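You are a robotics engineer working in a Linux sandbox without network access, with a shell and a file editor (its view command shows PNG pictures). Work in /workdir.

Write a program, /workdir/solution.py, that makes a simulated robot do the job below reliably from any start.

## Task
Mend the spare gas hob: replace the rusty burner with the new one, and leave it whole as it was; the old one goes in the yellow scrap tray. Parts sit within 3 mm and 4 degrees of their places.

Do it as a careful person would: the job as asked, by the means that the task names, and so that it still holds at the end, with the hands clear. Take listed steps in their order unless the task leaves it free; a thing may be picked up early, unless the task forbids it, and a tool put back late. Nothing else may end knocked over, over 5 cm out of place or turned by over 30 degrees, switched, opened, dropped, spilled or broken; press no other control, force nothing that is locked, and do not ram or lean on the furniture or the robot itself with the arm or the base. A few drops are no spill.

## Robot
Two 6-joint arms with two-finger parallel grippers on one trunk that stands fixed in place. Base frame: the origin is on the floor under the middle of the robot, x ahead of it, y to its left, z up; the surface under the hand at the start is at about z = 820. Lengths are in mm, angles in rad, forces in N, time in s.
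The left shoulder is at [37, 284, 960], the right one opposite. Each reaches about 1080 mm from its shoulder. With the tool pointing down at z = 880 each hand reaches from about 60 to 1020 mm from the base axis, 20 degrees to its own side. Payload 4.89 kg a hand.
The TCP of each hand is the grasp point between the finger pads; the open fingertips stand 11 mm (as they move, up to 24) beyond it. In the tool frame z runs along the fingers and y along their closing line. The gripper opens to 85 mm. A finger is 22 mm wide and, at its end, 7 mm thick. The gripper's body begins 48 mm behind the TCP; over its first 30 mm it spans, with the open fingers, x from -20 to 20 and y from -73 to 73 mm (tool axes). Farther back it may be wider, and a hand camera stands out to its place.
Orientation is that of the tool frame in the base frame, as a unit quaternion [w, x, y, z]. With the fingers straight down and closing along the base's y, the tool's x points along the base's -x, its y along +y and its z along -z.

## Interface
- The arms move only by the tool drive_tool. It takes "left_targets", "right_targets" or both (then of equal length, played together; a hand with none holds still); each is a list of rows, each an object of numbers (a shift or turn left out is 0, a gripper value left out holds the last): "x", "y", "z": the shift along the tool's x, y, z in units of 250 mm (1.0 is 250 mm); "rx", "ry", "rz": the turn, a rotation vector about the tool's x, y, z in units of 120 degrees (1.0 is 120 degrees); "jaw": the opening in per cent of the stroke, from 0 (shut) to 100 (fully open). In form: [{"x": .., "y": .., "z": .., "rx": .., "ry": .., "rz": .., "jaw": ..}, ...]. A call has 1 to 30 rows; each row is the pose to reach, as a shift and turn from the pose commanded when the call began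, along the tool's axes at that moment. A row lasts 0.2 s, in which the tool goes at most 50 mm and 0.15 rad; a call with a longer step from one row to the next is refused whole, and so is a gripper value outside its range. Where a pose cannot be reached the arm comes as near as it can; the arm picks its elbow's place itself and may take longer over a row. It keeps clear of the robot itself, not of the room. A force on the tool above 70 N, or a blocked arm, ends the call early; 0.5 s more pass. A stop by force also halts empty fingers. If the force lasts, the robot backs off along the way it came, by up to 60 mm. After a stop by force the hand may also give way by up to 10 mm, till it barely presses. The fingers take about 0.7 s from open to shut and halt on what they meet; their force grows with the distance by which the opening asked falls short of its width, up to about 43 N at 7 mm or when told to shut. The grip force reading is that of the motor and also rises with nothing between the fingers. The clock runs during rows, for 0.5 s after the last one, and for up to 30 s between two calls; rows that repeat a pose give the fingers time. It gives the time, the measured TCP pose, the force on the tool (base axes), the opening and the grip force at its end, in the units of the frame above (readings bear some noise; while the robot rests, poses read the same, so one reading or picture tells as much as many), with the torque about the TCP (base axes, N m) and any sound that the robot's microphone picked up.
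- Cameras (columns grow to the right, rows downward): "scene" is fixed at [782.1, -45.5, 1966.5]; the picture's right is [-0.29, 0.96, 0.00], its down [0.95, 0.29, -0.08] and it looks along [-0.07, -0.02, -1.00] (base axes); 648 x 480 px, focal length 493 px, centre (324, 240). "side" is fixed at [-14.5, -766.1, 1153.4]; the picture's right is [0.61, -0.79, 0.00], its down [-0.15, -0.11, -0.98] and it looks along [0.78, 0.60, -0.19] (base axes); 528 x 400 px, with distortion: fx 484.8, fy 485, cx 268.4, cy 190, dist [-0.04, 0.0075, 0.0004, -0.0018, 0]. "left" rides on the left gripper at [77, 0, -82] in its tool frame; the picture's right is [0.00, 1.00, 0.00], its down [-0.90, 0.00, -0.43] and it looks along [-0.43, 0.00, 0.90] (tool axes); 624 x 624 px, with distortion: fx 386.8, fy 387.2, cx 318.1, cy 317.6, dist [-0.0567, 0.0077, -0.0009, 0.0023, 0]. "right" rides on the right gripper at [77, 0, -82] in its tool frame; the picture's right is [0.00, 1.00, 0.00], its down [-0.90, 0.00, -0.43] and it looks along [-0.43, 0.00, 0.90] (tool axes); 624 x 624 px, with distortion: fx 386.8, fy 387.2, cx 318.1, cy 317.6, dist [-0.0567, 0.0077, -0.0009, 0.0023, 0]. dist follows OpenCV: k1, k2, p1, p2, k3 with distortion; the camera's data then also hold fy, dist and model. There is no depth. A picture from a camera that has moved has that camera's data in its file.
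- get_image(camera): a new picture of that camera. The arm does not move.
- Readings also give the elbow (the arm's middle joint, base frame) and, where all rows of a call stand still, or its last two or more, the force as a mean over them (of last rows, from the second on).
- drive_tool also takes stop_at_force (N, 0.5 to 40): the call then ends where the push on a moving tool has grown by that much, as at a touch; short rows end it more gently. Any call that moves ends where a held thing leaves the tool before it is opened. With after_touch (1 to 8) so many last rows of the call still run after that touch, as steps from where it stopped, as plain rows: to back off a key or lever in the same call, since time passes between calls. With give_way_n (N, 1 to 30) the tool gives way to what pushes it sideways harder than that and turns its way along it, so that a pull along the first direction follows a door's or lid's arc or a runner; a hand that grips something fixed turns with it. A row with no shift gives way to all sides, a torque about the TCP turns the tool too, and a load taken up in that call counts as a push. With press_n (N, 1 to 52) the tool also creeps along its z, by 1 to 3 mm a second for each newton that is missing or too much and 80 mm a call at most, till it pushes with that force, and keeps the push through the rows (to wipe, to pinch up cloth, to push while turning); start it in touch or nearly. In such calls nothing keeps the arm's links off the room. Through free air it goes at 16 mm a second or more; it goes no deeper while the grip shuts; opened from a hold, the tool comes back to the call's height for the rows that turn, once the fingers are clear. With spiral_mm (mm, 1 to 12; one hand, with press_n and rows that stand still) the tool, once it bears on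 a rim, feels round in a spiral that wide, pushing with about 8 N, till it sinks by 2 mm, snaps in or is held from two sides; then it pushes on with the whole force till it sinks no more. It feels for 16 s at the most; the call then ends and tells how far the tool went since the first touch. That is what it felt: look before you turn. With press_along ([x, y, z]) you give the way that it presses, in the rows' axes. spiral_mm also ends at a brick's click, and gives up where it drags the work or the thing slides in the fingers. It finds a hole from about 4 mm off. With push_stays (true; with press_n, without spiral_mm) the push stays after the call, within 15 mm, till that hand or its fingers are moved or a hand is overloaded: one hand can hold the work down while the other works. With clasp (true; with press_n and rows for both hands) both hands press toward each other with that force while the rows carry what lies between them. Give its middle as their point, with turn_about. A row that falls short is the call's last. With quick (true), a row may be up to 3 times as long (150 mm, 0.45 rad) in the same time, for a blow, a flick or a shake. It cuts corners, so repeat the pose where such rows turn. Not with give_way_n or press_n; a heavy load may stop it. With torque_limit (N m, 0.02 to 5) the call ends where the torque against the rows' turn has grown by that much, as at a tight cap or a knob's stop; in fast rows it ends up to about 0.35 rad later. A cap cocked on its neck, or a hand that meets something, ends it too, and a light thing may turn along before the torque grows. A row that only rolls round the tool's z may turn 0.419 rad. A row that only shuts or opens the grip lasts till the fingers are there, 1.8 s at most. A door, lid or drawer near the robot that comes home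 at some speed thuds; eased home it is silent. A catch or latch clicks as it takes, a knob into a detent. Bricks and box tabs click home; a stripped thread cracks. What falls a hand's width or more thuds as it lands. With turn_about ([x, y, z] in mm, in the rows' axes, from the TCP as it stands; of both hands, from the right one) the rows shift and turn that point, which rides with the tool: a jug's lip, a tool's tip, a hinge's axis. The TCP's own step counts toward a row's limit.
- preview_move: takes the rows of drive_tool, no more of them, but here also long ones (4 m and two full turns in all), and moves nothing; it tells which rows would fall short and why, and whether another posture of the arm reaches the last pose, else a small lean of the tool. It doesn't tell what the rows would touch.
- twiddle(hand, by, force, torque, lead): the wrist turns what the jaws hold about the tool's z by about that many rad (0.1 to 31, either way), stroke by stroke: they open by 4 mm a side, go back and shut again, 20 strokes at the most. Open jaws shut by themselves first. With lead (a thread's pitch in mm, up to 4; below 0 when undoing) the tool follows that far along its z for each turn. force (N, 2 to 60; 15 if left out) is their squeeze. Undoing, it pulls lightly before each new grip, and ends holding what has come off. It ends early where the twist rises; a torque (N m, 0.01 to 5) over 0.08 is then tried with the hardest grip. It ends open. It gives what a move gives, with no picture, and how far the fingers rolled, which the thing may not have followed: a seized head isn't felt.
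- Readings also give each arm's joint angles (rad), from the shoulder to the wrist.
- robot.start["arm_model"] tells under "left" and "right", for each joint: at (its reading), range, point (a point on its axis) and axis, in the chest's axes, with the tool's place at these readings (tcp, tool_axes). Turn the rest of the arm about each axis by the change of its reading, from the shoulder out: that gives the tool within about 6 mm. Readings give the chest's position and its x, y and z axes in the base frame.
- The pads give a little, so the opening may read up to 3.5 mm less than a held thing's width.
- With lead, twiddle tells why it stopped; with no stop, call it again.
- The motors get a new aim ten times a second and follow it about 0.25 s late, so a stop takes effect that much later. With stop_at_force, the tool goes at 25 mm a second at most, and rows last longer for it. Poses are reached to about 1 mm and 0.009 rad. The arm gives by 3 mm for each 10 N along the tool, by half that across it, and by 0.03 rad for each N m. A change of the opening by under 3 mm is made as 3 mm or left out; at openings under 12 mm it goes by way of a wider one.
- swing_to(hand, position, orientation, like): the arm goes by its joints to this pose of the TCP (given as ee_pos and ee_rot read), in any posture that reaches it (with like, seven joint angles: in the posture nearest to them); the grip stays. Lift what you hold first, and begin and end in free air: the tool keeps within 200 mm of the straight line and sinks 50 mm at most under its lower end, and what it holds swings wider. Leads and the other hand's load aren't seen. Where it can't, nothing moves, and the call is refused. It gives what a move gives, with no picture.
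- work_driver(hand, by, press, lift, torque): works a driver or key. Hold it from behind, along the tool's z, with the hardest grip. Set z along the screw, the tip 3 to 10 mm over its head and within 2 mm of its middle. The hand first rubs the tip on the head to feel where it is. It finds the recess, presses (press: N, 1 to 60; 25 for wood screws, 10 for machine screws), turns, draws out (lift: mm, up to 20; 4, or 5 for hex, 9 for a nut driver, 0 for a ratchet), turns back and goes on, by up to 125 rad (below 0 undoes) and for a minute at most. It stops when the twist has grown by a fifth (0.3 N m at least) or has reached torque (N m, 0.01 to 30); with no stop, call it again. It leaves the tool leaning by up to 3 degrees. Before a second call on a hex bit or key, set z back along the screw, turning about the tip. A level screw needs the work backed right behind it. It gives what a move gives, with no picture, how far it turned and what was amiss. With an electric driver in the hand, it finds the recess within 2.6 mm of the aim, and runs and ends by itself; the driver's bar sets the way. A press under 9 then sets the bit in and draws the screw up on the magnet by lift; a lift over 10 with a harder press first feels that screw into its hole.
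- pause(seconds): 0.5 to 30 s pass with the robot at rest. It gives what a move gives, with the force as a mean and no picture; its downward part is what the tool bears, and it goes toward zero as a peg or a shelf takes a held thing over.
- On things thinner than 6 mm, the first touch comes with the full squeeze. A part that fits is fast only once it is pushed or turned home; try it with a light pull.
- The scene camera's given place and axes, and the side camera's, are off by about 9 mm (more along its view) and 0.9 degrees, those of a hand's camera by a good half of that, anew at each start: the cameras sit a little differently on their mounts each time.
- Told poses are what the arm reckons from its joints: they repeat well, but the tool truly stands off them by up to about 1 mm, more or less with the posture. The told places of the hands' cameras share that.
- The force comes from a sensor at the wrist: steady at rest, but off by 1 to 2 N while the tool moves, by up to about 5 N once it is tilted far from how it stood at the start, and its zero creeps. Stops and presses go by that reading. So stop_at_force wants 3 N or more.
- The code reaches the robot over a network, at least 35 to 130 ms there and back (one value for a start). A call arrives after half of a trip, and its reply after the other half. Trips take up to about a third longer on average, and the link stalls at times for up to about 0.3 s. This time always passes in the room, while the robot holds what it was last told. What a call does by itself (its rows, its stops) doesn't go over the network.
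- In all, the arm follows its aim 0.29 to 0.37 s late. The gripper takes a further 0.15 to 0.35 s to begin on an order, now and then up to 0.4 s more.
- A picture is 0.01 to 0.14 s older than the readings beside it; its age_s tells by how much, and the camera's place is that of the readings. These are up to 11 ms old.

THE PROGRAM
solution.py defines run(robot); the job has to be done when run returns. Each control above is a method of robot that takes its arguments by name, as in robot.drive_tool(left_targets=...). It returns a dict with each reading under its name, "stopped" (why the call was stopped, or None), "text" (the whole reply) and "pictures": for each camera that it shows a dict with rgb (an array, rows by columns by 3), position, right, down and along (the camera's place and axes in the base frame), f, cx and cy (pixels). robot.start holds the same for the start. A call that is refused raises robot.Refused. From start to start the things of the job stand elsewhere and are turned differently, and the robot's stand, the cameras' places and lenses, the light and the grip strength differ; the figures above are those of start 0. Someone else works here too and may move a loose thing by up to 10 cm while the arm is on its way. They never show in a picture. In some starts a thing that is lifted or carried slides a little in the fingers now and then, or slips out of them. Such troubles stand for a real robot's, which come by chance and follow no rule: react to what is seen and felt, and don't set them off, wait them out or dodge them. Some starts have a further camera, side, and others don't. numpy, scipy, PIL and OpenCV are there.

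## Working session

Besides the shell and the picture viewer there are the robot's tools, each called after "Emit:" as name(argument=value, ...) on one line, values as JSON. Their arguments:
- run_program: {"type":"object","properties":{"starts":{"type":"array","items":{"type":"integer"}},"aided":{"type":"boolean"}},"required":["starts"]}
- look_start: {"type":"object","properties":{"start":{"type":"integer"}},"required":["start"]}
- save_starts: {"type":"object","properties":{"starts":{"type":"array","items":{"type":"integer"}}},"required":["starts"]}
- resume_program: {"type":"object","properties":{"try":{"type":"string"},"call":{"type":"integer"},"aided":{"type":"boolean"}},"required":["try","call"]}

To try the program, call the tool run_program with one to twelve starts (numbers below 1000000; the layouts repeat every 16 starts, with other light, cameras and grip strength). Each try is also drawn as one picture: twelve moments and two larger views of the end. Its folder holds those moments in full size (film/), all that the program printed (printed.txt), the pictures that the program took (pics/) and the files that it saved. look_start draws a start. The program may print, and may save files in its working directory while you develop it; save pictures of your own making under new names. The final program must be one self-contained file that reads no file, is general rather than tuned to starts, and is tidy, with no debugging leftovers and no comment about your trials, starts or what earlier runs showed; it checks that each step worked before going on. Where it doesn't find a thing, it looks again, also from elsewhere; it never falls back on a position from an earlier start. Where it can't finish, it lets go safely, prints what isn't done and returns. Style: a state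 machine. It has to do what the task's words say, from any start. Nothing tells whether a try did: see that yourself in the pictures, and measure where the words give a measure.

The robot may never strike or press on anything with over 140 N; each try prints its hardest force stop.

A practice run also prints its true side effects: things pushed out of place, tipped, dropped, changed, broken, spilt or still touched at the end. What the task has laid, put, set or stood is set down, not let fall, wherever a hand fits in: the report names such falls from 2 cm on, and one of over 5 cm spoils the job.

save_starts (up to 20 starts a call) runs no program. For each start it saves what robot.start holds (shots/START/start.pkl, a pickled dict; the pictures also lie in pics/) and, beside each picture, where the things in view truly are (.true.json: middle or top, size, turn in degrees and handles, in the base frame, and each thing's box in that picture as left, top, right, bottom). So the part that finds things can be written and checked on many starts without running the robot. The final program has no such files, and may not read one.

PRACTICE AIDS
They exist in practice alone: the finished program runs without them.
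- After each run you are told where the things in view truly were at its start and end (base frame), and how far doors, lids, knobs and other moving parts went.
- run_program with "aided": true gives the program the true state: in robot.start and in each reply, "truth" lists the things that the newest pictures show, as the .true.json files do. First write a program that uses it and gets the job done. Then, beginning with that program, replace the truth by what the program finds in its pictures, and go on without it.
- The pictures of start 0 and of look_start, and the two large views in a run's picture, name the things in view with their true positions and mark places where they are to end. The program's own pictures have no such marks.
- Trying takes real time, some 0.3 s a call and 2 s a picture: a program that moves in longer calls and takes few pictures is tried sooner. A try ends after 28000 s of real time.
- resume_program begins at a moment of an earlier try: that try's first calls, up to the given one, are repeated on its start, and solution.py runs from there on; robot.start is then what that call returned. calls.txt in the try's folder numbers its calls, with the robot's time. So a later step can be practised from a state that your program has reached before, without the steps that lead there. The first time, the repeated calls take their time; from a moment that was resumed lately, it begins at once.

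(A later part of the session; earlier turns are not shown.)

Emit:
run_program(starts=[51,52,53,54,55,56], aided=true)

```text
start 51: the program ran to its end; ended at 808 s after 452 calls; force stops 0; side effects: none; picture: runs/024_start51/film.png
truly, at the start (base frame, mm): new burner middle [773.0, 183.0, 854.0], turned -58.0 degrees; drip bowl middle [801.0, -50.0, 895.0], turned -90.0 degrees; flame cap middle [801.0, -50.0, 911.0], turned -90.0 degrees; pan support middle [801.0, -50.0, 915.0], turned -90.0 degrees; rusty burner middle [801.0, -50.0, 880.0], turned -90.0 degrees; yellow scrap tray top [691.0, -360.0, 824.0], turned -90.0 degrees; spare hob knob middle [652.0, -120.0, 860.0], turned to 0.0 degrees (shut 0.0, open 90.0); wooden block middle [773.0, 183.0, 832.0], turned -58.0 degrees; scrap tray middle [691.0, -360.0, 835.0], turned -90.0 degrees; spare gas hob middle [801.0, -50.0, 857.0], turned -90.0 degrees
truly, at the end (base frame, mm): new burner middle [801.0, -51.0, 880.0], turned -105.0 degrees; drip bowl middle [802.0, -51.0, 895.0], turned -89.0 degrees; flame cap middle [801.0, -50.0, 911.0], turned -90.0 degrees; pan support middle [801.0, -49.0, 915.0], turned -91.0 degrees; rusty burner middle [690.0, -360.0, 852.0], turned -74.0 degrees; yellow scrap tray top [691.0, -360.0, 824.0], turned -90.0 degrees; scrap tray middle [691.0, -360.0, 835.0], turned -90.0 degrees; spare hob knob middle [652.0, -120.0, 860.0], turned to 0.0 degrees (shut 0.0, open 90.0)
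truly, parts that move: spare hob knob turns from 0 (shut) to 90 (open) degrees: 0 at the start, 0 to 0 on the way, 0 at the end; top left dish cupboard drawer slides from 0 (shut) to 308 (open) mm: 0 at the start, 0 to 0 on the way, 0 at the end; top right dish cupboard drawer slides from 0 (shut) to 308 (open) mm: 0 at the start, 0 to 0 on the way, 0 at the end; right dish cupboard door turns from 0 (shut) to 108 (open) degrees: 0 at the start, 0 to 0 on the way, 0 at the end
[35] survey: the pictures of the hob don't agree
[71] survey: the pictures of the hob don't agree
[214] TEST MOVE scrap tray by [-10. -87.   0.]
[255] TEST MOVE new burner by [79. 12.  0.]
[259] approach: the new burner isn't seen where it was
[305] TEST MOVE drip bowl by [  4. -15.   0.]
[308] approach: the drip bowl isn't seen where it was
[347] TEST MOVE flame cap by [ 32. -35.   0.]
[352] approach: the flame cap isn't seen where it was
[386] TEST MOVE pan support by [17. -5.  0.]
[389] approach: the pan support isn't seen where it was
[452] The hob is whole again with the new burner, and the rusty one is in the scrap tray.
moves 8 cpu 76

start 52: the program ran to its end; ended at 864 s after 492 calls; force stops 0; side effects: none; picture: runs/024_start52/film.png
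truly, at the start (base frame, mm): new burner middle [790.0, 173.0, 848.0], turned 107.0 degrees; drip bowl middle [801.0, -50.0, 895.0], turned -90.0 degrees; flame cap middle [801.0, -50.0, 911.0], turned -90.0 degrees; pan support middle [801.0, -50.0, 915.0], turned -90.0 degrees; rusty burner middle [801.0, -50.0, 880.0], turned -90.0 degrees; yellow scrap tray top [691.0, -360.0, 824.0], turned -90.0 degrees; wooden block middle [676.0, 260.0, 832.0], turned -90.0 degrees; spare hob knob middle [652.0, -120.0, 860.0], turned to 0.0 degrees (shut 0.0, open 90.0); scrap tray middle [691.0, -360.0, 835.0], turned -90.0 degrees
truly, at the end (base frame, mm): new burner middle [801.0, -50.0, 880.0], turned 69.0 degrees; drip bowl middle [802.0, -50.0, 895.0], turned -94.0 degrees; flame cap middle [801.0, -50.0, 911.0], turned -90.0 degrees; pan support middle [801.0, -50.0, 915.0], turned -90.0 degrees; rusty burner middle [691.0, -360.0, 852.0], turned -125.0 degrees; yellow scrap tray top [691.0, -360.0, 824.0], turned -90.0 degrees; scrap tray middle [691.0, -360.0, 835.0], turned -90.0 degrees; wooden block middle [676.0, 260.0, 832.0], turned -90.0 degrees; spare hob knob middle [652.0, -120.0, 860.0], turned to 0.0 degrees (shut 0.0, open 90.0)
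truly, parts that move: spare hob knob turns from 0 (shut) to 90 (open) degrees: 0 at the start, 0 to 0 on the way, 0 at the end; top left dish cupboard drawer slides from 0 (shut) to 308 (open) mm: 0 at the start, 0 to 0 on the way, 0 at the end; top right dish cupboard drawer slides from 0 (shut) to 308 (open) mm: 0 at the start, 0 to 0 on the way, 0 at the end; right dish cupboard door turns from 0 (shut) to 108 (open) degrees: 0 at the start, 0 to 0 on the way, 0 at the end
[143] TEST MOVE scrap tray by [ 37. -89.   0.]
[182] TEST MOVE new burner by [ 75. -38.   0.]
[186] approach: the new burner isn't seen where it was
[250] TEST MOVE drip bowl by [ 57. -46.   0.]
[253] approach: the drip bowl isn't seen where it was
[291] TEST MOVE flame cap by [ 33. -52.   0.]
[296] approach: the flame cap isn't seen where it was
[349] TEST MOVE pan support by [26. -4.  0.]
[352] approach: the pan support isn't seen where it was
[492] The hob is whole again with the new burner, and the rusty one is in the scrap tray.
moves 9 cpu 88

start 53: the program ran to its end; ended at 772 s after 425 calls; force stops 0; side effects: none; picture: runs/024_start53/film.png
truly, at the start (base frame, mm): new burner middle [779.0, 195.0, 854.0], turned -117.0 degrees; drip bowl middle [851.0, -150.0, 895.0], turned -90.0 degrees; flame cap middle [851.0, -150.0, 911.0], turned -90.0 degrees; pan support middle [851.0, -150.0, 915.0], turned -90.0 degrees; rusty burner middle [851.0, -150.0, 880.0], turned -90.0 degrees; yellow scrap tray top [741.0, -460.0, 824.0], turned -90.0 degrees; spare hob knob middle [702.0, -220.0, 860.0], turned to 0.0 degrees (shut 0.0, open 90.0); wooden block middle [779.0, 195.0, 832.0], turned -117.0 degrees; scrap tray middle [741.0, -460.0, 835.0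], turned -90.0 degrees
truly, at the end (base frame, mm): new burner middle [852.0, -150.0, 880.0], turned -138.0 degrees; drip bowl middle [850.0, -150.0, 895.0], turned -92.0 degrees; flame cap middle [851.0, -151.0, 911.0], turned -90.0 degrees; pan support middle [851.0, -150.0, 915.0], turned -90.0 degrees; rusty burner middle [741.0, -460.0, 852.0], turned -90.0 degrees; yellow scrap tray top [741.0, -460.0, 824.0], turned -90.0 degrees; spare hob knob middle [702.0, -220.0, 860.0], turned to 0.0 degrees (shut 0.0, open 90.0); scrap tray middle [741.0, -460.0, 835.0], turned -90.0 degrees
truly, parts that move: spare hob knob turns from 0 (shut) to 90 (open) degrees: 0 at the start, 0 to 0 on the way, 0 at the end; top left dish cupboard drawer slides from 0 (shut) to 308 (open) mm: 0 at the start, 0 to 0 on the way, 0 at the end; top right dish cupboard drawer slides from 0 (shut) to 308 (open) mm: 0 at the start, 0 to 0 on the way, 0 at the end; right dish cupboard door turns from 0 (shut) to 108 (open) degrees: 0 at the start, 0 to 0 on the way, 0 at the end
[177] TEST MOVE new burner by [ 98. -13.   0.]
[182] approach: the new burner isn't seen where it was
[249] TEST MOVE drip bowl by [79. 10.  0.]
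[254] approach: the drip bowl isn't seen where it was
[288] TEST MOVE flame cap by [45. 25.  0.]
[292] approach: the flame cap isn't seen where it was
[329] TEST MOVE pan support by [64. 40.  0.]
[332] approach: the pan support isn't seen where it was
[425] The hob is whole again with the new burner, and the rusty one is in the scrap tray.
moves 8 cpu 91

start 54: the program ran to its end; ended at 674 s after 385 calls; force stops 0; side effects: none; picture: runs/024_start54/film.png
truly, at the start (base frame, mm): new burner middle [868.0, 185.0, 848.0], turned -127.0 degrees; drip bowl middle [801.0, -50.0, 895.0], turned -90.0 degrees; flame cap middle [801.0, -50.0, 911.0], turned -90.0 degrees; pan support middle [801.0, -50.0, 915.0], turned -90.0 degrees; rusty burner middle [801.0, -50.0, 880.0], turned -90.0 degrees; yellow scrap tray top [691.0, -360.0, 824.0], turned -90.0 degrees; spare hob knob middle [652.0, -120.0, 860.0], turned to 0.0 degrees (shut 0.0, open 90.0); scrap tray middle [691.0, -360.0, 835.0], turned -90.0 degrees; wooden block middle [676.0, 260.0, 832.0], turned -90.0 degrees; spare gas hob middle [801.0, -50.0, 857.0], turned -90.0 degrees
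truly, at the end (base frame, mm): new burner middle [801.0, -50.0, 880.0], turned -155.0 degrees; drip bowl middle [801.0, -50.0, 895.0], turned -92.0 degrees; flame cap middle [801.0, -49.0, 911.0], turned -90.0 degrees; pan support middle [801.0, -51.0, 915.0], turned -90.0 degrees; rusty burner middle [694.0, -360.0, 852.0], turned -76.0 degrees; yellow scrap tray top [691.0, -360.0, 824.0], turned -90.0 degrees; scrap tray middle [691.0, -360.0, 835.0], turned -90.0 degrees; wooden block middle [676.0, 260.0, 832.0], turned -90.0 degrees; spare hob knob middle [652.0, -120.0, 860.0], turned to 0.0 degrees (shut 0.0, open 90.0)
truly, parts that move: spare hob knob turns from 0 (shut) to 90 (open) degrees: 0 at the start, 0 to 0 on the way, 0 at the end; top left dish cupboard drawer slides from 0 (shut) to 308 (open) mm: 0 at the start, 0 to 0 on the way, 0 at the end; top right dish cupboard drawer slides from 0 (shut) to 308 (open) mm: 0 at the start, 0 to 0 on the way, 0 at the end; right dish cupboard door turns from 0 (shut) to 108 (open) degrees: 0 at the start, 0 to 0 on the way, 0 at the end
[142] TEST MOVE scrap tray by [-6. 14.  0.]
[186] TEST MOVE new burner by [-41. -70.   0.]
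[190] approach: the new burner isn't seen where it was
[233] TEST MOVE drip bowl by [39. 27.  0.]
[236] approach: the drip bowl isn't seen where it was
[276] TEST MOVE flame cap by [-13.  14.   0.]
[281] approach: the flame cap isn't seen where it was
[316] TEST MOVE pan support by [ 53. -23.   0.]
[319] approach: the pan support isn't seen where it was
[385] The hob is whole again with the new burner, and the rusty one is in the scrap tray.
moves 8 cpu 63

start 55: the program ran to its end; ended at 906 s after 529 calls; force stops 0; side effects: none; picture: runs/024_start55/film.png
truly, at the start (base frame, mm): new burner middle [736.0, 168.0, 854.0], turned -94.0 degrees; drip bowl middle [801.0, -50.0, 895.0], turned -90.0 degrees; flame cap middle [801.0, -50.0, 911.0], turned -90.0 degrees; pan support middle [801.0, -50.0, 915.0], turned -90.0 degrees; rusty burner middle [801.0, -50.0, 880.0], turned -90.0 degrees; yellow scrap tray top [691.0, -360.0, 824.0], turned -90.0 degrees; scrap tray middle [691.0, -360.0, 835.0], turned -90.0 degrees; spare hob knob middle [652.0, -120.0, 860.0], turned to 0.0 degrees (shut 0.0, open 90.0); gas hob leaflet middle [883.0, -435.0, 953.0], turned -88.0 degrees; wooden block middle [736.0, 168.0, 832.0], turned -94.0 degrees; spare gas hob middle [801.0, -50.0, 857.0], turned -90.0 degrees
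truly, at the end (base frame, mm): new burner middle [801.0, -51.0, 880.0], turned -66.0 degrees; drip bowl middle [800.0, -50.0, 895.0], turned -90.0 degrees; flame cap middle [801.0, -51.0, 911.0], turned -90.0 degrees; pan support middle [801.0, -50.0, 915.0], turned -91.0 degrees; rusty burner middle [691.0, -360.0, 852.0], turned -101.0 degrees; yellow scrap tray top [691.0, -360.0, 824.0], turned -90.0 degrees; scrap tray middle [691.0, -360.0, 835.0], turned -90.0 degrees; spare hob knob middle [652.0, -120.0, 860.0], turned to 0.0 degrees (shut 0.0, open 90.0)
truly, parts that move: spare hob knob turns from 0 (shut) to 90 (open) degrees: 0 at the start, 0 to 0 on the way, 0 at the end; top left dish cupboard drawer slides from 0 (shut) to 308 (open) mm: 0 at the start, 0 to 0 on the way, 0 at the end; top right dish cupboard drawer slides from 0 (shut) to 308 (open) mm: 0 at the start, 0 to 0 on the way, 0 at the end; right dish cupboard door turns from 0 (shut) to 108 (open) degrees: 0 at the start, 0 to 0 on the way, 0 at the end
[143] TEST MOVE scrap tray by [ 61. -48.   0.]
[233] TEST MOVE new burner by [77. -3.  0.]
[238] approach: the new burner isn't seen where it was
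[304] TEST MOVE drip bowl by [  4. -26.   0.]
[307] approach: the drip bowl isn't seen where it was
[346] TEST MOVE flame cap by [-80. -54.   0.]
[351] approach: the flame cap isn't seen where it was
[402] TEST MOVE pan support by [34. 19.  0.]
[405] approach: the pan support isn't seen where it was
[423] carry: stopped in row 7 (right hand): the held thing left the tool; the commanded pose is now the measured one
[529] The hob is whole again with the new burner, and the rusty one is in the scrap tray.
moves 10 cpu 94

start 56: the program ran to its end; ended at 886 s after 488 calls; force stops 0; side effects: none; picture: runs/024_start56/film.png
truly, at the start (base frame, mm): new burner middle [785.0, 175.0, 848.0], turned 12.0 degrees; drip bowl middle [801.0, -50.0, 895.0], turned -90.0 degrees; flame cap middle [801.0, -50.0, 911.0], turned -90.0 degrees; pan support middle [801.0, -50.0, 915.0], turned -90.0 degrees; rusty burner middle [801.0, -50.0, 880.0], turned -90.0 degrees; yellow scrap tray top [691.0, -360.0, 824.0], turned -90.0 degrees; scrap tray middle [691.0, -360.0, 835.0], turned -90.0 degrees; spare hob knob middle [652.0, -120.0, 860.0], turned to 0.0 degrees (shut 0.0, open 90.0); wooden block middle [676.0, 260.0, 832.0], turned -90.0 degrees; gas hob leaflet middle [869.0, -438.0, 953.0], turned -91.0 degrees; spare gas hob middle [801.0, -50.0, 857.0], turned -90.0 degrees
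truly, at the end (base frame, mm): new burner middle [801.0, -50.0, 880.0], turned -32.0 degrees; drip bowl middle [801.0, -49.0, 895.0], turned -115.0 degrees; flame cap middle [801.0, -50.0, 911.0], turned -91.0 degrees; pan support middle [800.0, -50.0, 915.0], turned -89.0 degrees; rusty burner middle [693.0, -360.0, 852.0], turned -86.0 degrees; yellow scrap tray top [691.0, -360.0, 824.0], turned -90.0 degrees; scrap tray middle [691.0, -360.0, 835.0], turned -90.0 degrees; wooden block middle [676.0, 260.0, 832.0], turned -90.0 degrees; spare hob knob middle [652.0, -120.0, 860.0], turned to 0.0 degrees (shut 0.0, open 90.0)
truly, parts that move: spare hob knob turns from 0 (shut) to 90 (open) degrees: 0 at the start, 0 to 0 on the way, 0 at the end; top left dish cupboard drawer slides from 0 (shut) to 308 (open) mm: 0 at the start, 0 to 0 on the way, 0 at the end; top right dish cupboard drawer slides from 0 (shut) to 308 (open) mm: 0 at the start, 0 to 0 on the way, 0 at the end; right dish cupboard door turns from 0 (shut) to 108 (open) degrees: 0 at the start, 0 to 0 on the way, 0 at the end
[137] TEST MOVE scrap tray by [ 7. 24.  0.]
[182] TEST MOVE new burner by [-82.  10.   0.]
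[185] approach: the new burner isn't seen where it was
[246] TEST MOVE drip bowl by [ 82. -28.   0.]
[249] approach: the drip bowl isn't seen where it was
[332] TEST MOVE flame cap by [ 38. -67.   0.]
[337] approach: the flame cap isn't seen where it was
[389] TEST MOVE pan support by [  9. -16.   0.]
[392] approach: the pan support isn't seen where it was
[488] The hob is whole again with the new burner, and the rusty one is in the scrap tray.
moves 8 cpu 94
```

```bash
cd /workdir/dev; head -40 ../runs/024_start51/log.txt | cut -c1-190; python sm.py 024 | cut -c1-170
```

```text
[3|5s|1]      fit gas hob n29512 v[3] 0.31 [799.5 -65.3 858.1] tilt 0.2
[3|5s|2]      fit gas hob n1 v[3] 0.44 [800.7 -65.7 858.5] tilt 0.3
[3|5s|2]      fit leaflet n32816 v[3] 0.56 [ 888.9 -460.7  953.4] tilt 0.1
[3|5s|3]      fit scrap tra n24089 v[3] 0.63 [ 684.7 -379.4  836.3] tilt 0.1
[3|5s|3]      fit new burne n6688 v[3] 0.77 [775.3 169.6 856.4] tilt 0.2
[3|5s|4]      fit wooden bl n39746 v[3] 0.31 [775.7 169.9 833.2] tilt 0.3
[18|29s|5]      fit gas hob n1 v[6, 9, 12, 15, 18] 0.20 [807.8 -50.3 846.8] tilt 0.2
[18|29s|8]      fit pan suppo n8 v[6, 9, 12, 15, 18] 0.57 [800.9 -49.4 915.4] tilt 0.0
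[35|57s|9] >> survey: the pictures of the hob don't agree
[39|65s|10]      fit gas hob n1 v[39] 0.45 [800.8 -49.5 857.8] tilt 0.1
[39|65s|10]      fit leaflet n32752 v[39] 0.55 [ 891.9 -445.5  953.5] tilt 0.1
[39|65s|10]      fit scrap tra n23257 v[39] 0.65 [ 687.7 -364.   835.7] tilt 0.3
[39|65s|11]      fit new burne n6688 v[39] 0.78 [772.6 185.1 865. ] tilt 0.2
[39|65s|11]      fit wooden bl n40264 v[39] 0.29 [774.  186.3 832.4] tilt 0.5
[54|87s|13]      fit gas hob n1 v[42, 45, 48, 51, 54] 0.82 [801.  -49.4 857.2] tilt 0.1
[54|87s|15]      fit pan suppo n8 v[42, 45, 48, 51, 54] 0.59 [801.  -49.4 915.2] tilt 0.0
[71|115s|16] >> survey: the pictures of the hob don't agree
[73|120s|16]      fit gas hob n1 v[73] 0.46 [801.  -49.4 858. ] tilt 0.1
[73|120s|17]      fit leaflet n32752 v[73] 0.55 [ 892.6 -445.3  951.7] tilt 0.1
[73|120s|17]      fit scrap tra n23777 v[73] 0.66 [ 688.1 -363.7  835.2] tilt 0.1
[73|120s|17]      fit new burne n6688 v[73] 0.77 [773.7 185.6 854.7] tilt 0.4
[73|120s|18]      fit wooden bl n40327 v[73] 0.32 [774.  186.3 831.9] tilt 0.2
[88|142s|19]      fit gas hob n1 v[76, 79, 82, 85, 88] 0.82 [801.  -49.4 857.1] tilt 0.1
[88|142s|21]      fit pan suppo n8 v[76, 79, 82, 85, 88] 0.58 [800.9 -49.3 915.5] tilt 0.1
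[112|181s|22]     track gas hob [801.8 -50.  857.6] tilt 0.2 hd 0.1 | err [0.8 0.  0.6] ttilt 0 tyaw 0.0 0.75
[112|181s|22]      fit new burne n1 v[109, 112] 0.79 [774.  184.  854.3] tilt 0.3
[112|181s|22]   located new burne [774.  184.  854.3] tilt 0.3 hd 2.1 | err [1.  1.  0.3] ttilt 0 tyaw 32.0
[112|181s|22] mount right [-0.6  2.8  4.5] [-0.82, 0.13, 0.2] [-0.029999999329447746, -0.009999999776482582]
[112|181s|22] mount left [  2.1   1.6 -24. ] [0.18, -0.02, 0.42] [0.03999999910593033, 0.03999999910593033]
[112|181s|22]     gas hob [801.8 -50.  857.6] tilt 0.2 hd 0.1 | err [0.8 0.  0.6] ttilt 0 tyaw 0.0
[112|181s|22]     scrap tra [ 688.7 -363.9  834.9] tilt 0.0 hd -1.2 | err [-2.3 -3.9 -0.1] ttilt 0 tyaw 0.0
[112|181s|22]     leaflet [ 893.6 -445.   951.1] tilt 0.2 hd 1.3
[112|181s|22]     wooden bl [773.4 186.3 831.8] tilt 0.1 hd -58.2 | err [ 0.4  3.3 -0.2] ttilt 0 tyaw 32.0
[112|181s|22] seat_turn -0.028258961286014024
[112|181s|23] TASK pan support -> ASIDE right cost 2.2 depth 17 open 64 goal [-138.  -513.3  -54.1] tilt 0 hd 0 [ 15.   0.  -0. -60.] [-32.   0.  -0. -13.]
[117|191s|23]     track gas hob [801.  -49.1 858. ] tilt 0.1 hd 0.1 | err [-0.   0.9  1. ] ttilt 0 tyaw 0.0 0.64
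[117|191s|24]      fit pan suppo n1 v[117] 0.60 [800.7 -49.3 915.9] tilt 0.2
[117|191s|24]   hover pan suppo [800.7 -49.3 915.9] tilt 0.2 hd -0.0 | err [-0.3  0.7  0.9] ttilt 0 tyaw 0.0
[121|198s|24]   feel False [ 0.7 -0.1 -0.3]
[125|204s|24]   grasped w 54.8 [0.1 0.  0.1]
== 024_start51 pan>Ar flame>Ar drip>Ar rusty>Tr new>Sl new>Sl drip>Sl drip>Sl flame>Sr flame>Sr pan>Sr pan>Sr
[35|57s|9] >> survey: the pictures of the hob don't agree
[71|115s|16] >> survey: the pictures of the hob don't agree
[167|289s|30] track gas hob [799.9 -47.4 857.5] tilt 0.1 hd 1.0 | err [-1.1 2.6 0.5] ttilt 0 tyaw 0.0 0.24
[214|368s|35] >> TEST MOVE scrap tray by [-10. -87. 0.]
[255|443s|41] >> TEST MOVE new burner by [79. 12. 0.]
[259|451s|41] >> approach: the new burner isn't seen where it was
[268|464s|41] fit new burne n1 v[265, 268] 0.06 [698.7 169.1 857. ] tilt 8.7
[305|536s|48] >> TEST MOVE drip bowl by [ 4. -15. 0.]
[308|541s|49] >> approach: the drip bowl isn't seen where it was
[347|607s|55] >> TEST MOVE flame cap by [ 32. -35. 0.]
[352|620s|55] >> approach: the flame cap isn't seen where it was
[360|632s|56] fit flame cap n1 v[357, 360] 0.02 [ 670.9 -104. 902.6] tilt 4.9
[386|679s|62] >> TEST MOVE pan support by [17. -5. 0.]
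[389|686s|62] >> approach: the pan support isn't seen where it was
[397|699s|63] fit pan suppo n1 v[394, 397] 0.27 [ 654.4 -564.1 841.6] tilt 5.4
== 024_start52 pan>Ar flame>Ar drip>Ar rusty>Tr new>Sl new>Sl drip>Sl drip>Sl flame>Sr flame>Sr pan>Sr pan>Sr rusty>Tr
[58|95s|13] load pan suppo [798.9 -48.6 944.9] tilt 0.4 hd -0.1 | err [-2.1 1.4 -0.1] ttilt 0 tyaw 0.0 slid [-0.3 0.3 -0.2] [-0.3 -0.2 -0.1] w 54.7 0.51
[92|164s|18] load flame cap [799.9 -48.1 925.1] tilt 0.3 hd 0.5 | err [-2.1 0.9 0.1] ttilt 0 tyaw 0.0 slid [-0. 0.5 0.2] [-0.2 -0.1 0. ] w 54.1 0.72
[95|172s|18] track gas hob [798. -46.6 856.5] tilt 0.1 hd 1.2 | err [-3. 3.4 -0.5] ttilt 0 tyaw 0.0 0.23
[143|252s|23] >> TEST MOVE scrap tray by [ 37. -89. 0.]
[163|291s|26] track scrap tra [ 652.6 -269.8 834. ] tilt 0.4 hd -12.3 | err [-38.4 90.2 -1. ] ttilt 0 tyaw 0.0 0.04
[164|294s|26] feel True [-0.2 0.2 20.5]
[173|307s|26] fit rusty bur n1 v[170, 173] 0.20 [ 645.6 -259.2 859.6] tilt 8.6
[173|307s|27] located rusty bur [ 652. -252.6 849.3] tilt 31.5 hd 15.0 | err [-2. 0.4 -0.7] ttilt 31 tyaw 11.0
[182|323s|28] >> TEST MOVE new burner by [ 75. -38. 0.]
[186|329s|28] >> approach: the new burner isn't seen where it was
[194|341s|29] fit new burne n1 v[191, 194] 0.06 [707.5 209.3 841.1] tilt 15.7
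[232|403s|35] load new burne [837.4 67.5 929.4] tilt 1.0 hd -9.3 | err [-1.6 0.5 -0.6] ttilt 1 tyaw 179.0 slid [0.2 0. 6.3] [-0.1 0.6 0. ] w 57.1 0.62
[250|438s|38] >> TEST MOVE drip bowl by [ 57. -46. 0.]
[253|443s|38] >> approach: the drip bowl isn't seen where it was
[261|455s|39] fit drip bowl n1 v[258, 261] 0.07 [645.7 90.8 916.4] tilt 3.6
[273|474s|42] load drip bowl [692. 43.9 914.9] tilt 1.4 hd -0.0 | err [-1. -0.1 -1.1] ttilt 1 tyaw -4.0 slid [ 3.9 -0.2 -0. ] [-1.2 -0.2 0. ] w 4.1 0.61
[291|508s|46] >> TEST MOVE flame cap by [ 33. -52. 0.]
[296|522s|47] >> approach: the flame cap isn't seen where it was
[304|534s|47] fit flame cap n1 v[301, 304] 0.02 [674.4 -93.5 898.4] tilt 17.4
[322|567s|57] track gas hob [798.4 -48.7 856.5] tilt 0.2 hd -0.0 | err [-2.6 1.3 -0.5] ttilt 0 tyaw 0.0 0.44
[336|590s|58] track gas hob [798.4 -48.7 856.5] tilt 0.2 hd -0.0 | err [-2.6 1.3 -0.5] ttilt 0 tyaw 0.0 0.19
[349|611s|59] >> TEST MOVE pan support by [26. -4. 0.]
[352|618s|59] >> approach: the pan support isn't seen where it was
[360|630s|60] fit pan suppo n1 v[357, 360] 0.24 [ 652.8 -555.9 844.3] tilt 5.9
[397|705s|69] located pan suppo [798.8 -49.2 914.7] tilt 0.1 hd 0.7 | err [-2.2 0.8 -0.3] ttilt 0 tyaw 0.0
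[407|718s|70] located pan suppo [798.9 -49.2 914.7] tilt 0.1 hd 0.7 | err [-2.1 0.8 -0.3] ttilt 0 tyaw 0.0
[413|729s|72] fit scrap tra n1 v[410, 413] 0.23 [ 688.3 -286.8 834.1] tilt 0.3
[427|749s|74] located rusty bur [ 651.9 -252.5 849.7] tilt 31.5 hd 15.0 | err [-2.1 0.5 -0.3] ttilt 31 tyaw 11.0
[437|765s|75] hover rusty bur [ 652.5 -252. 849.2] tilt 31.2 hd 15.0 | err [-1.5 1. -0.8] ttilt 31 tyaw 11.0
[461|808s|77] track gas hob [798.2 -48.6 856.9] tilt 0.2 hd 0.2 | err [-2.8 1.4 -0.1] ttilt 0 tyaw 0.0 0.67
[484|846s|84] fit pan suppo n1 v[481, 484] 0.36 [801.6 -49.6 911. ] tilt 1.4
[484|846s|86] located pan suppo [798.9 -49.2 914.7] tilt 0.0 hd 0.7 | err [-2.1 0.8 -0.3] ttilt 0 tyaw 0.0
[490|859s|88] track gas hob [797.7 -48.8 856.6] tilt 0.1 hd 0.0 | err [-3.3 1.2 -0.4] ttilt 0 tyaw 0.0 0.62
== 024_start53 pan>Ar flame>Ar drip>Ar rusty>Tr new>Sr new>Sl drip>Sr drip>Sr flame>Sr flame>Sr pan>Sr pan>Sr
[169|304s|28] track gas hob [ 847.6 -150.7 857.7] tilt 0.1 hd 0.1 | err [-3.4 -0.7 0.7] ttilt 0 tyaw 0.0 0.67
[177|317s|29] track gas hob [ 847.6 -150.7 857.7] tilt 0.1 hd 0.1 | err [-3.4 -0.7 0.7] ttilt 0 tyaw 0.0 0.07
[177|317s|29] >> TEST MOVE new burner by [ 98. -13. 0.]
[182|329s|30] track gas hob [ 847.6 -150.7 857.7] tilt 0.1 hd 0.1 | err [-3.4 -0.7 0.7] ttilt 0 tyaw 0.0 0.00
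[182|329s|30] >> approach: the new burner isn't seen where it was
[192|347s|30] track gas hob [ 847.6 -150.7 857.7] tilt 0.1 hd 0.1 | err [-3.4 -0.7 0.7] ttilt 0 tyaw 0.0 0.00
[192|347s|30] fit new burne n1 v[189, 192] 0.04 [681.8 202.4 855. ] tilt 9.7
[206|368s|33] track gas hob [ 847.6 -150.7 857.7] tilt 0.1 hd 0.1 | err [-3.4 -0.7 0.7] ttilt 0 tyaw 0.0 0.46
[212|376s|33] track gas hob [ 847.6 -150.7 857.7] tilt 0.1 hd 0.1 | err [-3.4 -0.7 0.7] ttilt 0 tyaw 0.0 0.05
[216|382s|34] track gas hob [ 847.6 -150.7 857.7] tilt 0.1 hd 0.1 | err [-3.4 -0.7 0.7] ttilt 0 tyaw 0.0 0.00
[249|446s|41] >> TEST MOVE drip bowl by [79. 10. 0.]
[254|459s|41] >> approach: the drip bowl isn't seen where it was
[262|471s|41] fit drip bowl n1 v[259, 262] 0.08 [676.5 -59.5 908.2] tilt 5.9
[288|518s|45] located drip bowl [ 847.9 -149.6 895.6] tilt 0.1 hd -0.2 | err [-2.1 0.4 0.6] ttilt 0 tyaw -2.0
[288|518s|53] >> TEST MOVE flame cap by [45. 25. 0.]
[292|531s|54] >> approach: the flame cap isn't seen where it was
[300|542s|54] fit flame cap n1 v[297, 300] 0.03 [ 706.2 -265.1 902.1] tilt 3.9
[329|596s|64] >> TEST MOVE pan support by [64. 40. 0.]
[332|603s|64] >> approach: the pan support isn't seen where it was
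[340|614s|65] fit pan suppo n1 v[337, 340] 0.09 [ 649.7 -704.1 841.2] tilt 0.9
[366|669s|72] load pan suppo [ 830.9 -205.9 954.1] tilt 0.1 hd 0.3 | err [-1.1 0.1 0.1] ttilt 1 tyaw 0.0 slid [-0.2 0.6 0.6] [ 0.1 -0.5 0. ] w 54.8 0.37
[379|692s|74] fit pan suppo n1 v[376, 379] 0.51 [ 849.1 -150.3 915.4] tilt 0.3
[393|716s|79] fit pan suppo n1 v[390, 393] 0.53 [ 849.1 -150.1 915.5] tilt 0.2
[403|730s|82] fit pan suppo n1 v[397, 400, 403] 0.52 [ 849.2 -150.1 915.4] tilt 0.2
[417|755s|88] fit pan suppo n1 v[414, 417] 0.48 [ 849.1 -150.2 915.2] tilt 0.2
== 024_start54 pan>Ar flame>Ar drip>Ar rusty>Tr new>Sl new>Sl drip>Sl drip>Sl flame>Sr flame>Sr pan>Sr pan>Sr
[142|247s|23] >> TEST MOVE scrap tray by [-6. 14. 0.]
[186|325s|28] >> TEST MOVE new burner by [-41. -70. 0.]
[190|330s|28] >> approach: the new burner isn't seen where it was
[198|342s|28] fit new burne n1 v[195, 198] 0.03 [906.6 251. 847.4] tilt 8.9
[233|406s|35] >> TEST MOVE drip bowl by [39. 27. 0.]
[236|410s|35] >> approach: the drip bowl isn't seen where it was
[244|422s|36] fit drip bowl n1 v[241, 244] 0.15 [676.3 29.8 909. ] tilt 3.2
[276|477s|44] >> TEST MOVE flame cap by [-13. 14. 0.]
[281|491s|44] >> approach: the flame cap isn't seen where it was
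[316|549s|50] >> TEST MOVE pan support by [ 53. -23. 0.]
[319|556s|50] >> approach: the pan support isn't seen where it was
[327|567s|51] fit pan suppo n1 v[324, 327] 0.08 [ 609.2 -544.3 840.7] tilt 5.4
== 024_start55 pan>Ar flame>Ar drip>Ar rusty>Tr rusty>Tr new>Sr new>Sl drip>Sl drip>Sr flame>Sl flame>Sr pan>Sr pan>Sr pan>Sr
[42|65s|10] fit new burne n1 v[39, 42] 0.40 [737.1 166.1 846.6] tilt 5.4
[143|245s|24] >> TEST MOVE scrap tray by [ 61. -48. 0.]
[167|292s|27] track scrap tra [ 630. -311.8 834.3] tilt 0.3 hd -6.1 | err [-61. 48.2 -0.7] ttilt 0 tyaw 0.0 0.05
[168|295s|27] feel True [-0.2 -0.1 38.4]
[184|317s|28] fit scrap tra n1 v[181, 184] 0.21 [ 676.5 -349.5 834.4] tilt 0.4
[233|390s|32] >> TEST MOVE new burner by [77. -3. 0.]
[238|401s|32] >> approach: the new burner isn't seen where it was
[248|419s|33] fit new burne n1 v[245, 248] 0.07 [658.7 171.4 850.1] tilt 9.5
[286|478s|39] load new burne [769.1 58.6 929.9] tilt 0.2 hd 16.4 | err [ 1.1 -0.4 -0.1] ttilt 0 tyaw 10.0 slid [0.3 0.5 5.6] [ 0. -0.2 -0. ] w 57.2 0.57
[304|512s|42] >> TEST MOVE drip bowl by [ 4. -26. 0.]
[307|518s|42] >> approach: the drip bowl isn't seen where it was
[316|534s|43] fit drip bowl n1 v[313, 316] 0.27 [ 699.1 -127. 900.2] tilt 11.0
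[346|586s|50] >> TEST MOVE flame cap by [-80. -54. 0.]
[351|599s|51] >> approach: the flame cap isn't seen where it was
[359|611s|51] fit flame cap n1 v[356, 359] 0.00 [779.7 96.8 903.1] tilt 15.8
[373|635s|57] fit flame cap n1 v[370, 373] 0.52 [707.1 46.2 907.5] tilt 10.3
[402|688s|64] >> TEST MOVE pan support by [34. 19. 0.]
[405|694s|64] >> approach: the pan support isn't seen where it was
[413|706s|64] fit pan suppo n1 v[410, 413] 0.09 [ 627.5 -572.6 844. ] tilt 2.0
[423|724s|68] >> carry: stopped in row 7 (right hand): the held thing left the tool; the commanded pose is now the measured one
[484|830s|77] fit pan suppo n1 v[481, 484] 0.51 [800.5 -49.8 915.6] tilt 0.2
[507|865s|84] fit pan suppo n1 v[501, 504, 507] 0.53 [800.6 -49.9 915.4] tilt 0.2
[521|890s|90] fit pan suppo n1 v[518, 521] 0.54 [800.6 -49.9 915.6] tilt 0.2
== 024_start56 pan>Ar flame>Ar drip>Ar rusty>Tr new>Sl new>Sl drip>Sl drip>Sl drip>Sl drip>Sl flame>Sr flame>Sr pan>Sr pan>Sr
[80|150s|16] located pan suppo [ 659.7 -557.1 840.5] tilt 0.1 hd 0.9 | err [-2.3 -0.1 0.5] ttilt 0 tyaw 1.0
[90|167s|18] load flame cap [798.6 -50.5 925.9] tilt 0.2 hd 0.6 | err [-2.4 -0.5 -0.1] ttilt 0 tyaw 0.0 slid [ 0.5 0.1 -0.1] [ 0.1 -0.4 0. ] w 54.0 0.72
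[93|175s|19] track gas hob [798. -49. 857.] tilt 0.1 hd 0.8 | err [-3. 1. -0.] ttilt 0 tyaw 0.0 0.18
[108|201s|21] hover drip bowl [798.9 -50.7 895.1] tilt 0.2 hd -0.2 | err [-2.1 -0.7 0.1] ttilt 0 tyaw 0.0
[115|213s|21] load drip bowl [796.4 -50.5 925. ] tilt 3.8 hd -0.3 | err [-1.6 -0.5 -1. ] ttilt 4 tyaw -2.0 slid [ 2. -1.2 0.4] [-3.7 -0.2 0. ] w 4.6 0.58
[137|252s|23] located scrap tra [ 688.5 -357.6 834.3] tilt 0.2 hd -0.1 | err [-2.5 2.4 -0.7] ttilt 0 tyaw 0.0
[137|252s|23] >> TEST MOVE scrap tray by [ 7. 24. 0.]
[153|284s|26] load rusty bur [ 723.9 -261.2 910.9] tilt 0.2 hd 0.2 | err [-2.1 -0.2 -1.1] ttilt 0 tyaw 0.0 slid [-0. -0.4 0.6] [ 0.1 0.3 -0. ] w 58.1 0.52
[156|292s|26] load rusty bur [ 680.9 -381.8 868.5] tilt 0.1 hd 0.2 | err [-2.1 0.2 -0.5] ttilt 0 tyaw 0.0 slid [-0. -0.1 0.7] [-0.2 0.4 0. ] w 58.1 0.54
[162|299s|27] load rusty bur [ 691.7 -359.7 868.5] tilt 0.5 hd 4.3 | err [-2.3 0.3 -0.5] ttilt 1 tyaw 4.0 slid [0.3 0. 0.8] [0. 0.3 0. ] w 58.1 0.52
[173|318s|27] track gas hob [798.4 -51.8 857.1] tilt 0.1 hd -0.2 | err [-2.6 -1.8 0.1] ttilt 0 tyaw 0.0 0.52
[173|318s|28] located rusty bur [ 690.8 -360.1 851.1] tilt 0.0 hd 4.8 | err [-2.2 -0.1 -0.9] ttilt 0 tyaw 4.0
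[182|334s|28] track gas hob [798.3 -50.7 856.6] tilt 0.0 hd -0.3 | err [-2.7 -0.7 -0.4] ttilt 0 tyaw 0.0 0.69
[182|334s|29] >> TEST MOVE new burner by [-82. 10. 0.]
[185|340s|29] track gas hob [798.3 -50.7 856.6] tilt 0.0 hd -0.3 | err [-2.7 -0.7 -0.4] ttilt 0 tyaw 0.0 0.23
[185|340s|29] >> approach: the new burner isn't seen where it was
[194|352s|30] fit new burne n1 v[191, 194] 0.06 [860.5 164.1 842.8] tilt 12.0
[208|375s|33] track gas hob [797.9 -50.9 856.5] tilt 0.1 hd -0.0 | err [-3.1 -0.9 -0.5] ttilt 0 tyaw 0.0 0.72
[208|375s|33] located new burne [782.9 174.1 848. ] tilt 0.1 hd 28.7 | err [-2.1 -0.9 0. ] ttilt 0 tyaw 102.0
[246|448s|40] >> TEST MOVE drip bowl by [ 82. -28. 0.]
[249|454s|40] >> approach: the drip bowl isn't seen where it was
[257|466s|41] fit drip bowl n1 v[254, 257] 0.07 [620.3 84.7 914.6] tilt 1.4
[301|540s|48] hover drip bowl [699.9 42.4 906.7] tilt 0.1 hd 22.3 | err [-2.1 -0.6 -0.3] ttilt 0 tyaw 0.0
[316|565s|49] load drip bowl [768.8 -25.4 932.3] tilt 0.7 hd 6.5 | err [-2.2 -0.4 -0.7] ttilt 1 tyaw -18.0 slid [ 2.6 -1.6 0.3] [-2.1 0.3 -0. ] w 4.2 0.59
[332|594s|53] >> TEST MOVE flame cap by [ 38. -67. 0.]
[337|607s|53] >> approach: the flame cap isn't seen where it was
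[345|620s|54] fit flame cap n1 v[342, 345] 0.00 [661.1 -74.2 905.2] tilt 1.6
[389|698s|67] >> TEST MOVE pan support by [ 9. -16. 0.]
[392|706s|67] >> approach: the pan support isn't seen where it was
[400|717s|68] located pan suppo [ 659.6 -557.1 840.3] tilt 0.2 hd 0.9 | err [-2.4 -0.1 0.3] ttilt 0 tyaw 1.0
[442|803s|76] fit pan suppo n1 v[439, 442] 0.49 [798.2 -50.6 914.8] tilt 0.2
[456|828s|82] fit pan suppo n1 v[453, 456] 0.49 [798.3 -50.4 914.5] tilt 0.1
[466|842s|84] fit pan suppo n1 v[460, 463, 466] 0.48 [798.4 -50.4 914.5] tilt 0.2
[480|868s|91] fit pan suppo n1 v[477, 480] 0.49 [798.4 -50.6 914.6] tilt 0.2
[486|881s|94] located scrap tra [ 688.8 -360.1 834. ] tilt 0.2 hd -0.2 | err [-2.2 -0.1 -1. ] ttilt 0 tyaw 0.0
[486|881s|94] located rusty bur [ 690.9 -360. 851.5] tilt 0.0 hd 4.8 | err [-2.1 -0. -0.5] ttilt 0 tyaw 4.0
```

```bash
cd /workdir/dev; cat T.py; cat sub.py; cat lg.sh; grep -h "mount " ../runs/*/log.txt | sed 's/.*mount //' | cut -c1-60 | sort | awk '{print}' | head -100
```

```text
"""dev helpers: load the sources as one module, load saved pictures, draw overlays"""
import glob, json, os, pickle, sys, time
_src = ''.join(open(f).read() for f in sorted(glob.glob('/workdir/dev/src/[a-y]_*.py')))
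exec(compile(_src, 'ALL', 'exec'))
from PIL import Image
np.set_printoptions(precision=2, suppress=True, linewidth=200)
def loadpic(path):
    c = json.load(open(path.replace('.png', '.json'))); c['rgb'] = np.array(Image.open(path).convert('RGB')); return c
def toolof(c):
    ax = np.array([c[k] for k in ('right', 'down', 'along')], float).T
    Rc = Rotation.from_matrix(ax).as_matrix(); a = math.atan2(0.43, 0.903)
    M = np.array([[0, 1, 0], [-math.cos(a), 0, -math.sin(a)], [-math.sin(a), 0, math.cos(a)]]).T
    T = np.eye(4); T[:3, :3] = Rc @ M.T; T[:3, 3] = np.array(c['position']) - T[:3, :3] @ [77, 0, -82]; return T
def loadview(path, cam, width=85):
    c = loadpic(path)
    return View(cam, c) if 'scene' in path or 'side' in path else View(cam, c, toolof(c), width)
def overlay(world, view, bodies=None, up=2, crop=None, poses=None):
    im = cv2.resize(view.rgb, None, fx=up, fy=up, interpolation=cv2.INTER_CUBIC)
    m = cv2.resize(view.unmasked(), None, fx=up, fy=up); cs, _ = cv2.findContours((m > .5).astype(np.uint8), cv2.RETR_LIST, cv2.CHAIN_APPROX_NONE)
    cv2.drawContours(im, cs, -1, (255, 0, 255), 1)
    for i, b in enumerate(bodies or world.others()):
        P = b.pose if poses is None else poses[i]
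        e = world.edges_in_sight(b, P, view)
        if len(e) == 0: continue
        at, n = view.project_edges(inv(view.pose) @ P, e); o, w = view.nearest_edges(at, n, 2.5)
        for p, oo, ww in zip(at, o, w):
            cv2.circle(im, tuple(int(round(x)) for x in ((p + .5) * up - .5) * 16), 16 + 4 * up, (0, 255, 0) if ww > .4 and abs(oo) < 1.3 else (0, 160, 255), -1, cv2.LINE_AA, 4)
    if crop is not None:
        c = view.pixels(apply(inv(view.pose), np.array([crop[0]], float)))[0] * up; r = crop[1] * view.focal[0] / norm(np.array(crop[0]) - position(view.pose)) * up
        im = cv2.getRectSubPix(im, (int(2 * r), int(2 * r)), (float(c[0]), float(c[1])))
    return im if view.tool is None else im[::-1, ::-1]
def sheet(ims, out, cols=3, size=600):
    rows = (len(ims) + cols - 1) // cols; W = np.zeros((rows * size, min(cols, len(ims)) * size, 3), np.uint8)
    for i, im in enumerate(ims):
        if im.ndim == 2: im = np.dstack([np.clip(im * 255, 0, 255).astype(np.uint8)] * 3)
        k = size / max(im.shape[:2]); im = cv2.resize(np.ascontiguousarray(im), (int(im.shape[1] * k), int(im.shape[0] * k)), interpolation=cv2.INTER_AREA)
        W[i // cols * size:i // cols * size + im.shape[0], i % cols * size:i % cols * size + im.shape[1]] = im
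    Image.fromarray(W).save(out)
def truths(n):
    out = {}
    for f in glob.glob(f'/workdir/shots/{n}/pics/*.true.json'):
        for t in json.load(open(f))['things']: out[t['name']] = t
    return out
def setworld(w, n):
    t = truths(n); H = np.array(t['drip bowl']['centre']); H[2] = 894.6
    w.hob.pose = pose(H + Z * w.hob.shape.seat)
    for b in (w.old, w.bowl, w.cap, w.support): b.pose = pose(H + Z * b.shape.seat)
    for b, k in ((w.new, 'new burner'), (w.tray, 'scrap tray'), (w.block, 'wooden block'), (w.leaflet, 'gas hob leaflet')):
        b.pose = pose(t[k]['centre'], (0, 0, t[k]['yaw'] + 90)) if k in t else None
class Try:
    """a debug try: views by call number, with the beliefs of that moment"""
    def __init__(s, name):
        s.dir = glob.glob(f'/workdir/runs/{name}*')[0]; s.dump = pickle.load(open(s.dir + '/dump.pkl', 'rb'))
        files = sorted(glob.glob(s.dir + '/pics/*.png'), key=lambda f: int(os.path.basename(f).split('_')[0]))
        files = [f for f in files if not os.path.basename(f).startswith('000_')][-len(s.dump):]
        s.by = {d['call']: (d, f) for d, f in zip(s.dump, files)}; s.cams = {}
        assert all(d['cam'] in os.path.basename(f) for d, f in s.by.values())
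    def view(s, call):
        d, f = s.by[call]; later = [e for e in s.dump if e['cam'] == d['cam']][-1]
        cam = s.cams.setdefault(d['cam'], Camera(d['cam'], later['mount'], later['cast']))
        v = View(cam, loadpic(f), d['tool'], d['width']); v.call = call; return v
    def world(s, call):
        w = World()
        for b in w.bodies: b.pose = s.by[call][0]['poses'][b.name]
        return w
    def truth(s, call): return s.by[call][0]['truth']
def sub(f,a,b):
    f='/workdir/dev/src/'+{'a':'a_geometry.py','b':'b_vision.py','c':'c_arm.py','d':'d_job.py','z':'z_debug.py'}[f]
    s=open(f).read(); assert s.count(a)==1,(a,s.count(a)); open(f,'w').write(s.replace(a,b))
#!/bin/bash
# lg.sh try from to [regex]
awk -F'[][|]' -v a=$2 -v b=$3 '$2>=a && $2<=b' /workdir/runs/$1*/log.txt | grep -v "track gas" | grep -E "${4:-.}" | sed 's/  */ /g; s/|[0-9]*s|/|/; s/ tyaw [-0-9.]*//' | cut -c1-${W:-150}
left [  1.3  -0.7 -15.2] [0.06, -0.05, -0.15] [0.00999999977
left [  1.9   0.4 -14.2] [0.04, -0.13, 0.2] [0.0199999995529
left [  2.1   1.6 -24. ] [0.18, -0.02, 0.42] [0.039999999105
left [  4.2   7.4 -13.5] [-0.38, -0.23, 0.27] [0.03999999910
left [ -3.3   0.2 -14.9] [-0.36, 0.21, 0.59] [0.019999999552
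left [ -4.1   0.5 -12.7] [0.17, 0.27, 0.58] [0.0799999982118
left [ -5.5   8.1 -11.9] [-0.11, 0.33, 0.09] [0.070000000298
left [ 0.2 -1.4  0.4] [-0.34, 0.09, -0.19] [0.01999999955296
left [ 0.4  1.  -1.2] [-0.24, 0.11, -0.53] [0.00999999977648
left [ 0.9 -1.7 -4. ] [0.31, -0.66, -0.12] [0.0, 0.039999999
left [ 1.  -2.7  6.7] [-0.55, -0.27, 0.14] [0.03999999910593
left [ 1.2 -3.8  0.5] [0.23, 0.05, 0.53] [0.0199999995529651
left [ 1.4 -0.8  0.2] [-0.33, 0.11, 0.14] [0.050000000745058
left [ 1.8 -3.5  5.4] [-0.18, 0.39, 0.48] [0.100000001490116
left [ 2.4 -4.6  0.3] [-0.2, 0.11, -0.01] [0.009999999776482
left [ 2.5 -4.  -7.2] [-0.36, -0.39, 0.04] [-0.0099999997764
left [ 2.7 -4.1 -6.7] [-0.33, -0.44, 0.09] [-0.0099999997764
left [ 2.9 -4.2 -6.4] [-0.36, -0.48, 0.08] [-0.0099999997764
left [ 3.2 -2.3  6.9] [0.7, -0.18, -0.23] [0.0, 0.0099999997
left [ 3.3 -2.6  7.2] [0.67, -0.2, -0.32] [0.0, 0.0099999997
left [ 3.9 -5.7  0.1] [0.33, 0.03, 0.11] [0.0099999997764825
left [ 4.  -5.1 -0.4] [0.38, 0.03, 0.11] [0.0099999997764825
left [ 4.3 -5.7  0.2] [0.32, -0.01, 0.16] [0.009999999776482
left [ 5.2 -6.1  6.7] [0.06, -0.09, 0.45] [0.050000000745058
left [ 5.3 -3.6 10.6] [-0.47, -0.0, 0.06] [0.039999999105930
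left [ 7.8 -1.4  3.3] [-0.13, 0.54, -0.26] [0.01999999955296
left [-0.8  2.2  4.2] [0.05, -0.51, -0.39] [0.00999999977648
left [-1.3  2.2  6.6] [-0.26, 0.01, 0.0] [0.0599999986588954
left [-1.3 -2.3  4.1] [0.42, -0.15, -0.07] [0.02999999932944
left [-1.3 -6.1 -1.2] [0.71, -0.05, 0.4] [-0.029999999329447
left [-1.8 -5.8 -2.3] [0.67, 0.05, 0.25] [-0.029999999329447
left [-2.1 -0.   3.1] [-0.31, 0.51, -0.21] [-0.0399999991059
left [-3.2  1.7 -9.6] [-0.13, 0.39, -0.15] [0.0, 0.029999999
left [-4.1  1.7 -0.3] [0.44, 0.22, -0.74] [0.009999999776482
left [-4.2  2.3  7. ] [-0.26, -0.39, 0.24] [0.00999999977648
left [-4.2 -2.5  4.4] [0.52, 0.1, 0.34] [-0.0, 0.03999999910
left [-4.3  2.6  6.7] [-0.23, -0.36, 0.2] [0.009999999776482
left [-4.6  2.8  6.4] [-0.24, -0.27, 0.06] [0.00999999977648
left [-5.4  5.5  2.6] [0.21, -0.09, 0.27] [0.009999999776482
left [-6.2 -0.9  7.7] [0.18, -0.03, -0.46] [0.05999999865889
left [-6.9 -1.5 -5.5] [-0.01, -0.11, -0.39] [0.0099999997764
left [2.  2.4 0.6] [-0.05, 0.37, -0.11] [-0.0199999995529651
left [2.2 0.1 3.2] [0.56, 0.46, -0.22] [-0.01999999955296516
right [  2.1  -2.3 -10.4] [-0.5, -0.42, -0.34] [0.0299999993
right [  4.1   1.5 -13. ] [0.28, 0.19, 0.04] [0.019999999552
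right [ 0.5  2.5 -1.6] [-0.29, 0.13, 0.08] [0.09000000357627
right [ 0.6  5.  -2.3] [0.23, 0.16, -0.38] [0.07000000029802
right [ 1.1 -1.3  6.5] [0.15, -0.18, -0.03] [0.0099999997764
right [ 1.1 -2.9 -3. ] [0.12, -0.2, -0.11] [0.0, 0.050000000
right [ 1.2 -1.  -1.7] [0.19, 0.39, -0.14] [0.03999999910593
right [ 2.2 -1.4 -8.8] [0.18, 0.03, 0.24] [0.0, 0.0700000002
right [ 3.7 -0.1 -3.4] [0.11, -0.27, 0.23] [-0.0099999997764
right [ 3.8 -2.6  7. ] [-0.21, -0.28, 0.02] [-0.019999999552
right [ 3.8 -2.6  7.3] [-0.2, -0.29, -0.05] [-0.019999999552
right [ 4.3  0.4 -3.8] [0.19, -0.42, 0.51] [-0.0099999997764
right [ 4.4  0.3 -3.9] [0.17, -0.42, 0.49] [-0.0099999997764
right [ 4.9  0.3 -0.7] [-0.31, -0.01, -0.76] [0.039999999105
right [ 4.9 -1.9 -8.5] [-0.66, 0.35, -0.27] [0.0399999991059
right [ 5.   0.2 11.6] [0.35, -0.75, 0.03] [0.03999999910593
right [ 9.4  2.2 -0.6] [0.21, -0.22, 0.28] [0.00999999977648
right [-0.1  2.   3.9] [-0.26, -0.39, -0.09] [-0.05000000074
right [-0.6  2.8  4.5] [-0.82, 0.13, 0.2] [-0.02999999932944
right [-0.8  3.8 -3.8] [0.05, 0.64, -0.48] [0.01999999955296
right [-1.4  2.  -7.1] [-0.3, -0.14, 0.34] [0.0, 0.029999999
right [-1.6  2.1  2.6] [0.27, 0.08, 0.48] [0.009999999776482
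right [-2.   0.2 -8.7] [-0.28, -0.06, 0.04] [-0.019999999552
right [-2.1  1.4 -4.7] [0.41, -0.18, -0.02] [0.0199999995529
right [-2.2  0.4 -8.9] [-0.3, -0.02, -0.06] [-0.019999999552
right [-2.2 -0.2 -0.9] [0.25, 0.18, -0.65] [-0.0, 0.02999999
right [-2.3  2.  -1.6] [-0.06, -0.19, 0.47] [0.1099999994039
right [-2.3  5.  -2.6] [0.5, 0.16, -0.45] [0.009999999776482
right [-2.7  6.6 -6.7] [0.05, 0.21, -0.22] [0.01999999955296
right [-3.7  1.2  0.6] [-0.11, 0.1, -0.31] [0.10999999940395
right [-5.2  5.4 -6.7] [-0.22, -0.28, 0.09] [0.0399999991059
right [-5.3  5.5 -6.7] [-0.23, -0.25, 0.08] [0.0399999991059
right [-5.5  5.2 -6.8] [-0.25, -0.21, -0.02] [0.039999999105
right [-5.6  1.1  2.2] [-0.62, -0.46, -0.15] [0.009999999776
right [-5.6  1.2  2.2] [-0.61, -0.47, -0.12] [0.009999999776
right [-5.7  1.1  1.9] [-0.62, -0.46, -0.2] [0.0099999997764
right [-6.3  2.5  5.2] [0.28, -0.15, -0.19] [0.0199999995529
right [0.5 3.3 2.4] [-0.11, 0.1, 0.56] [0.019999999552965164
right [2.  2.6 4.4] [0.47, 0.37, -0.23] [0.01999999955296516
right [2.7 1.3 3. ] [0.31, 0.05, 0.53] [0.05000000074505806,
right [3.1 0.6 5.8] [0.23, 0.26, 0.18] [0.009999999776482582
right [3.5 1.1 4. ] [0.19, 0.43, 0.1] [0.03999999910593033, 
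right [5.3 3.  0.2] [0.24, 0.29, 0.56] [0.029999999329447746
```

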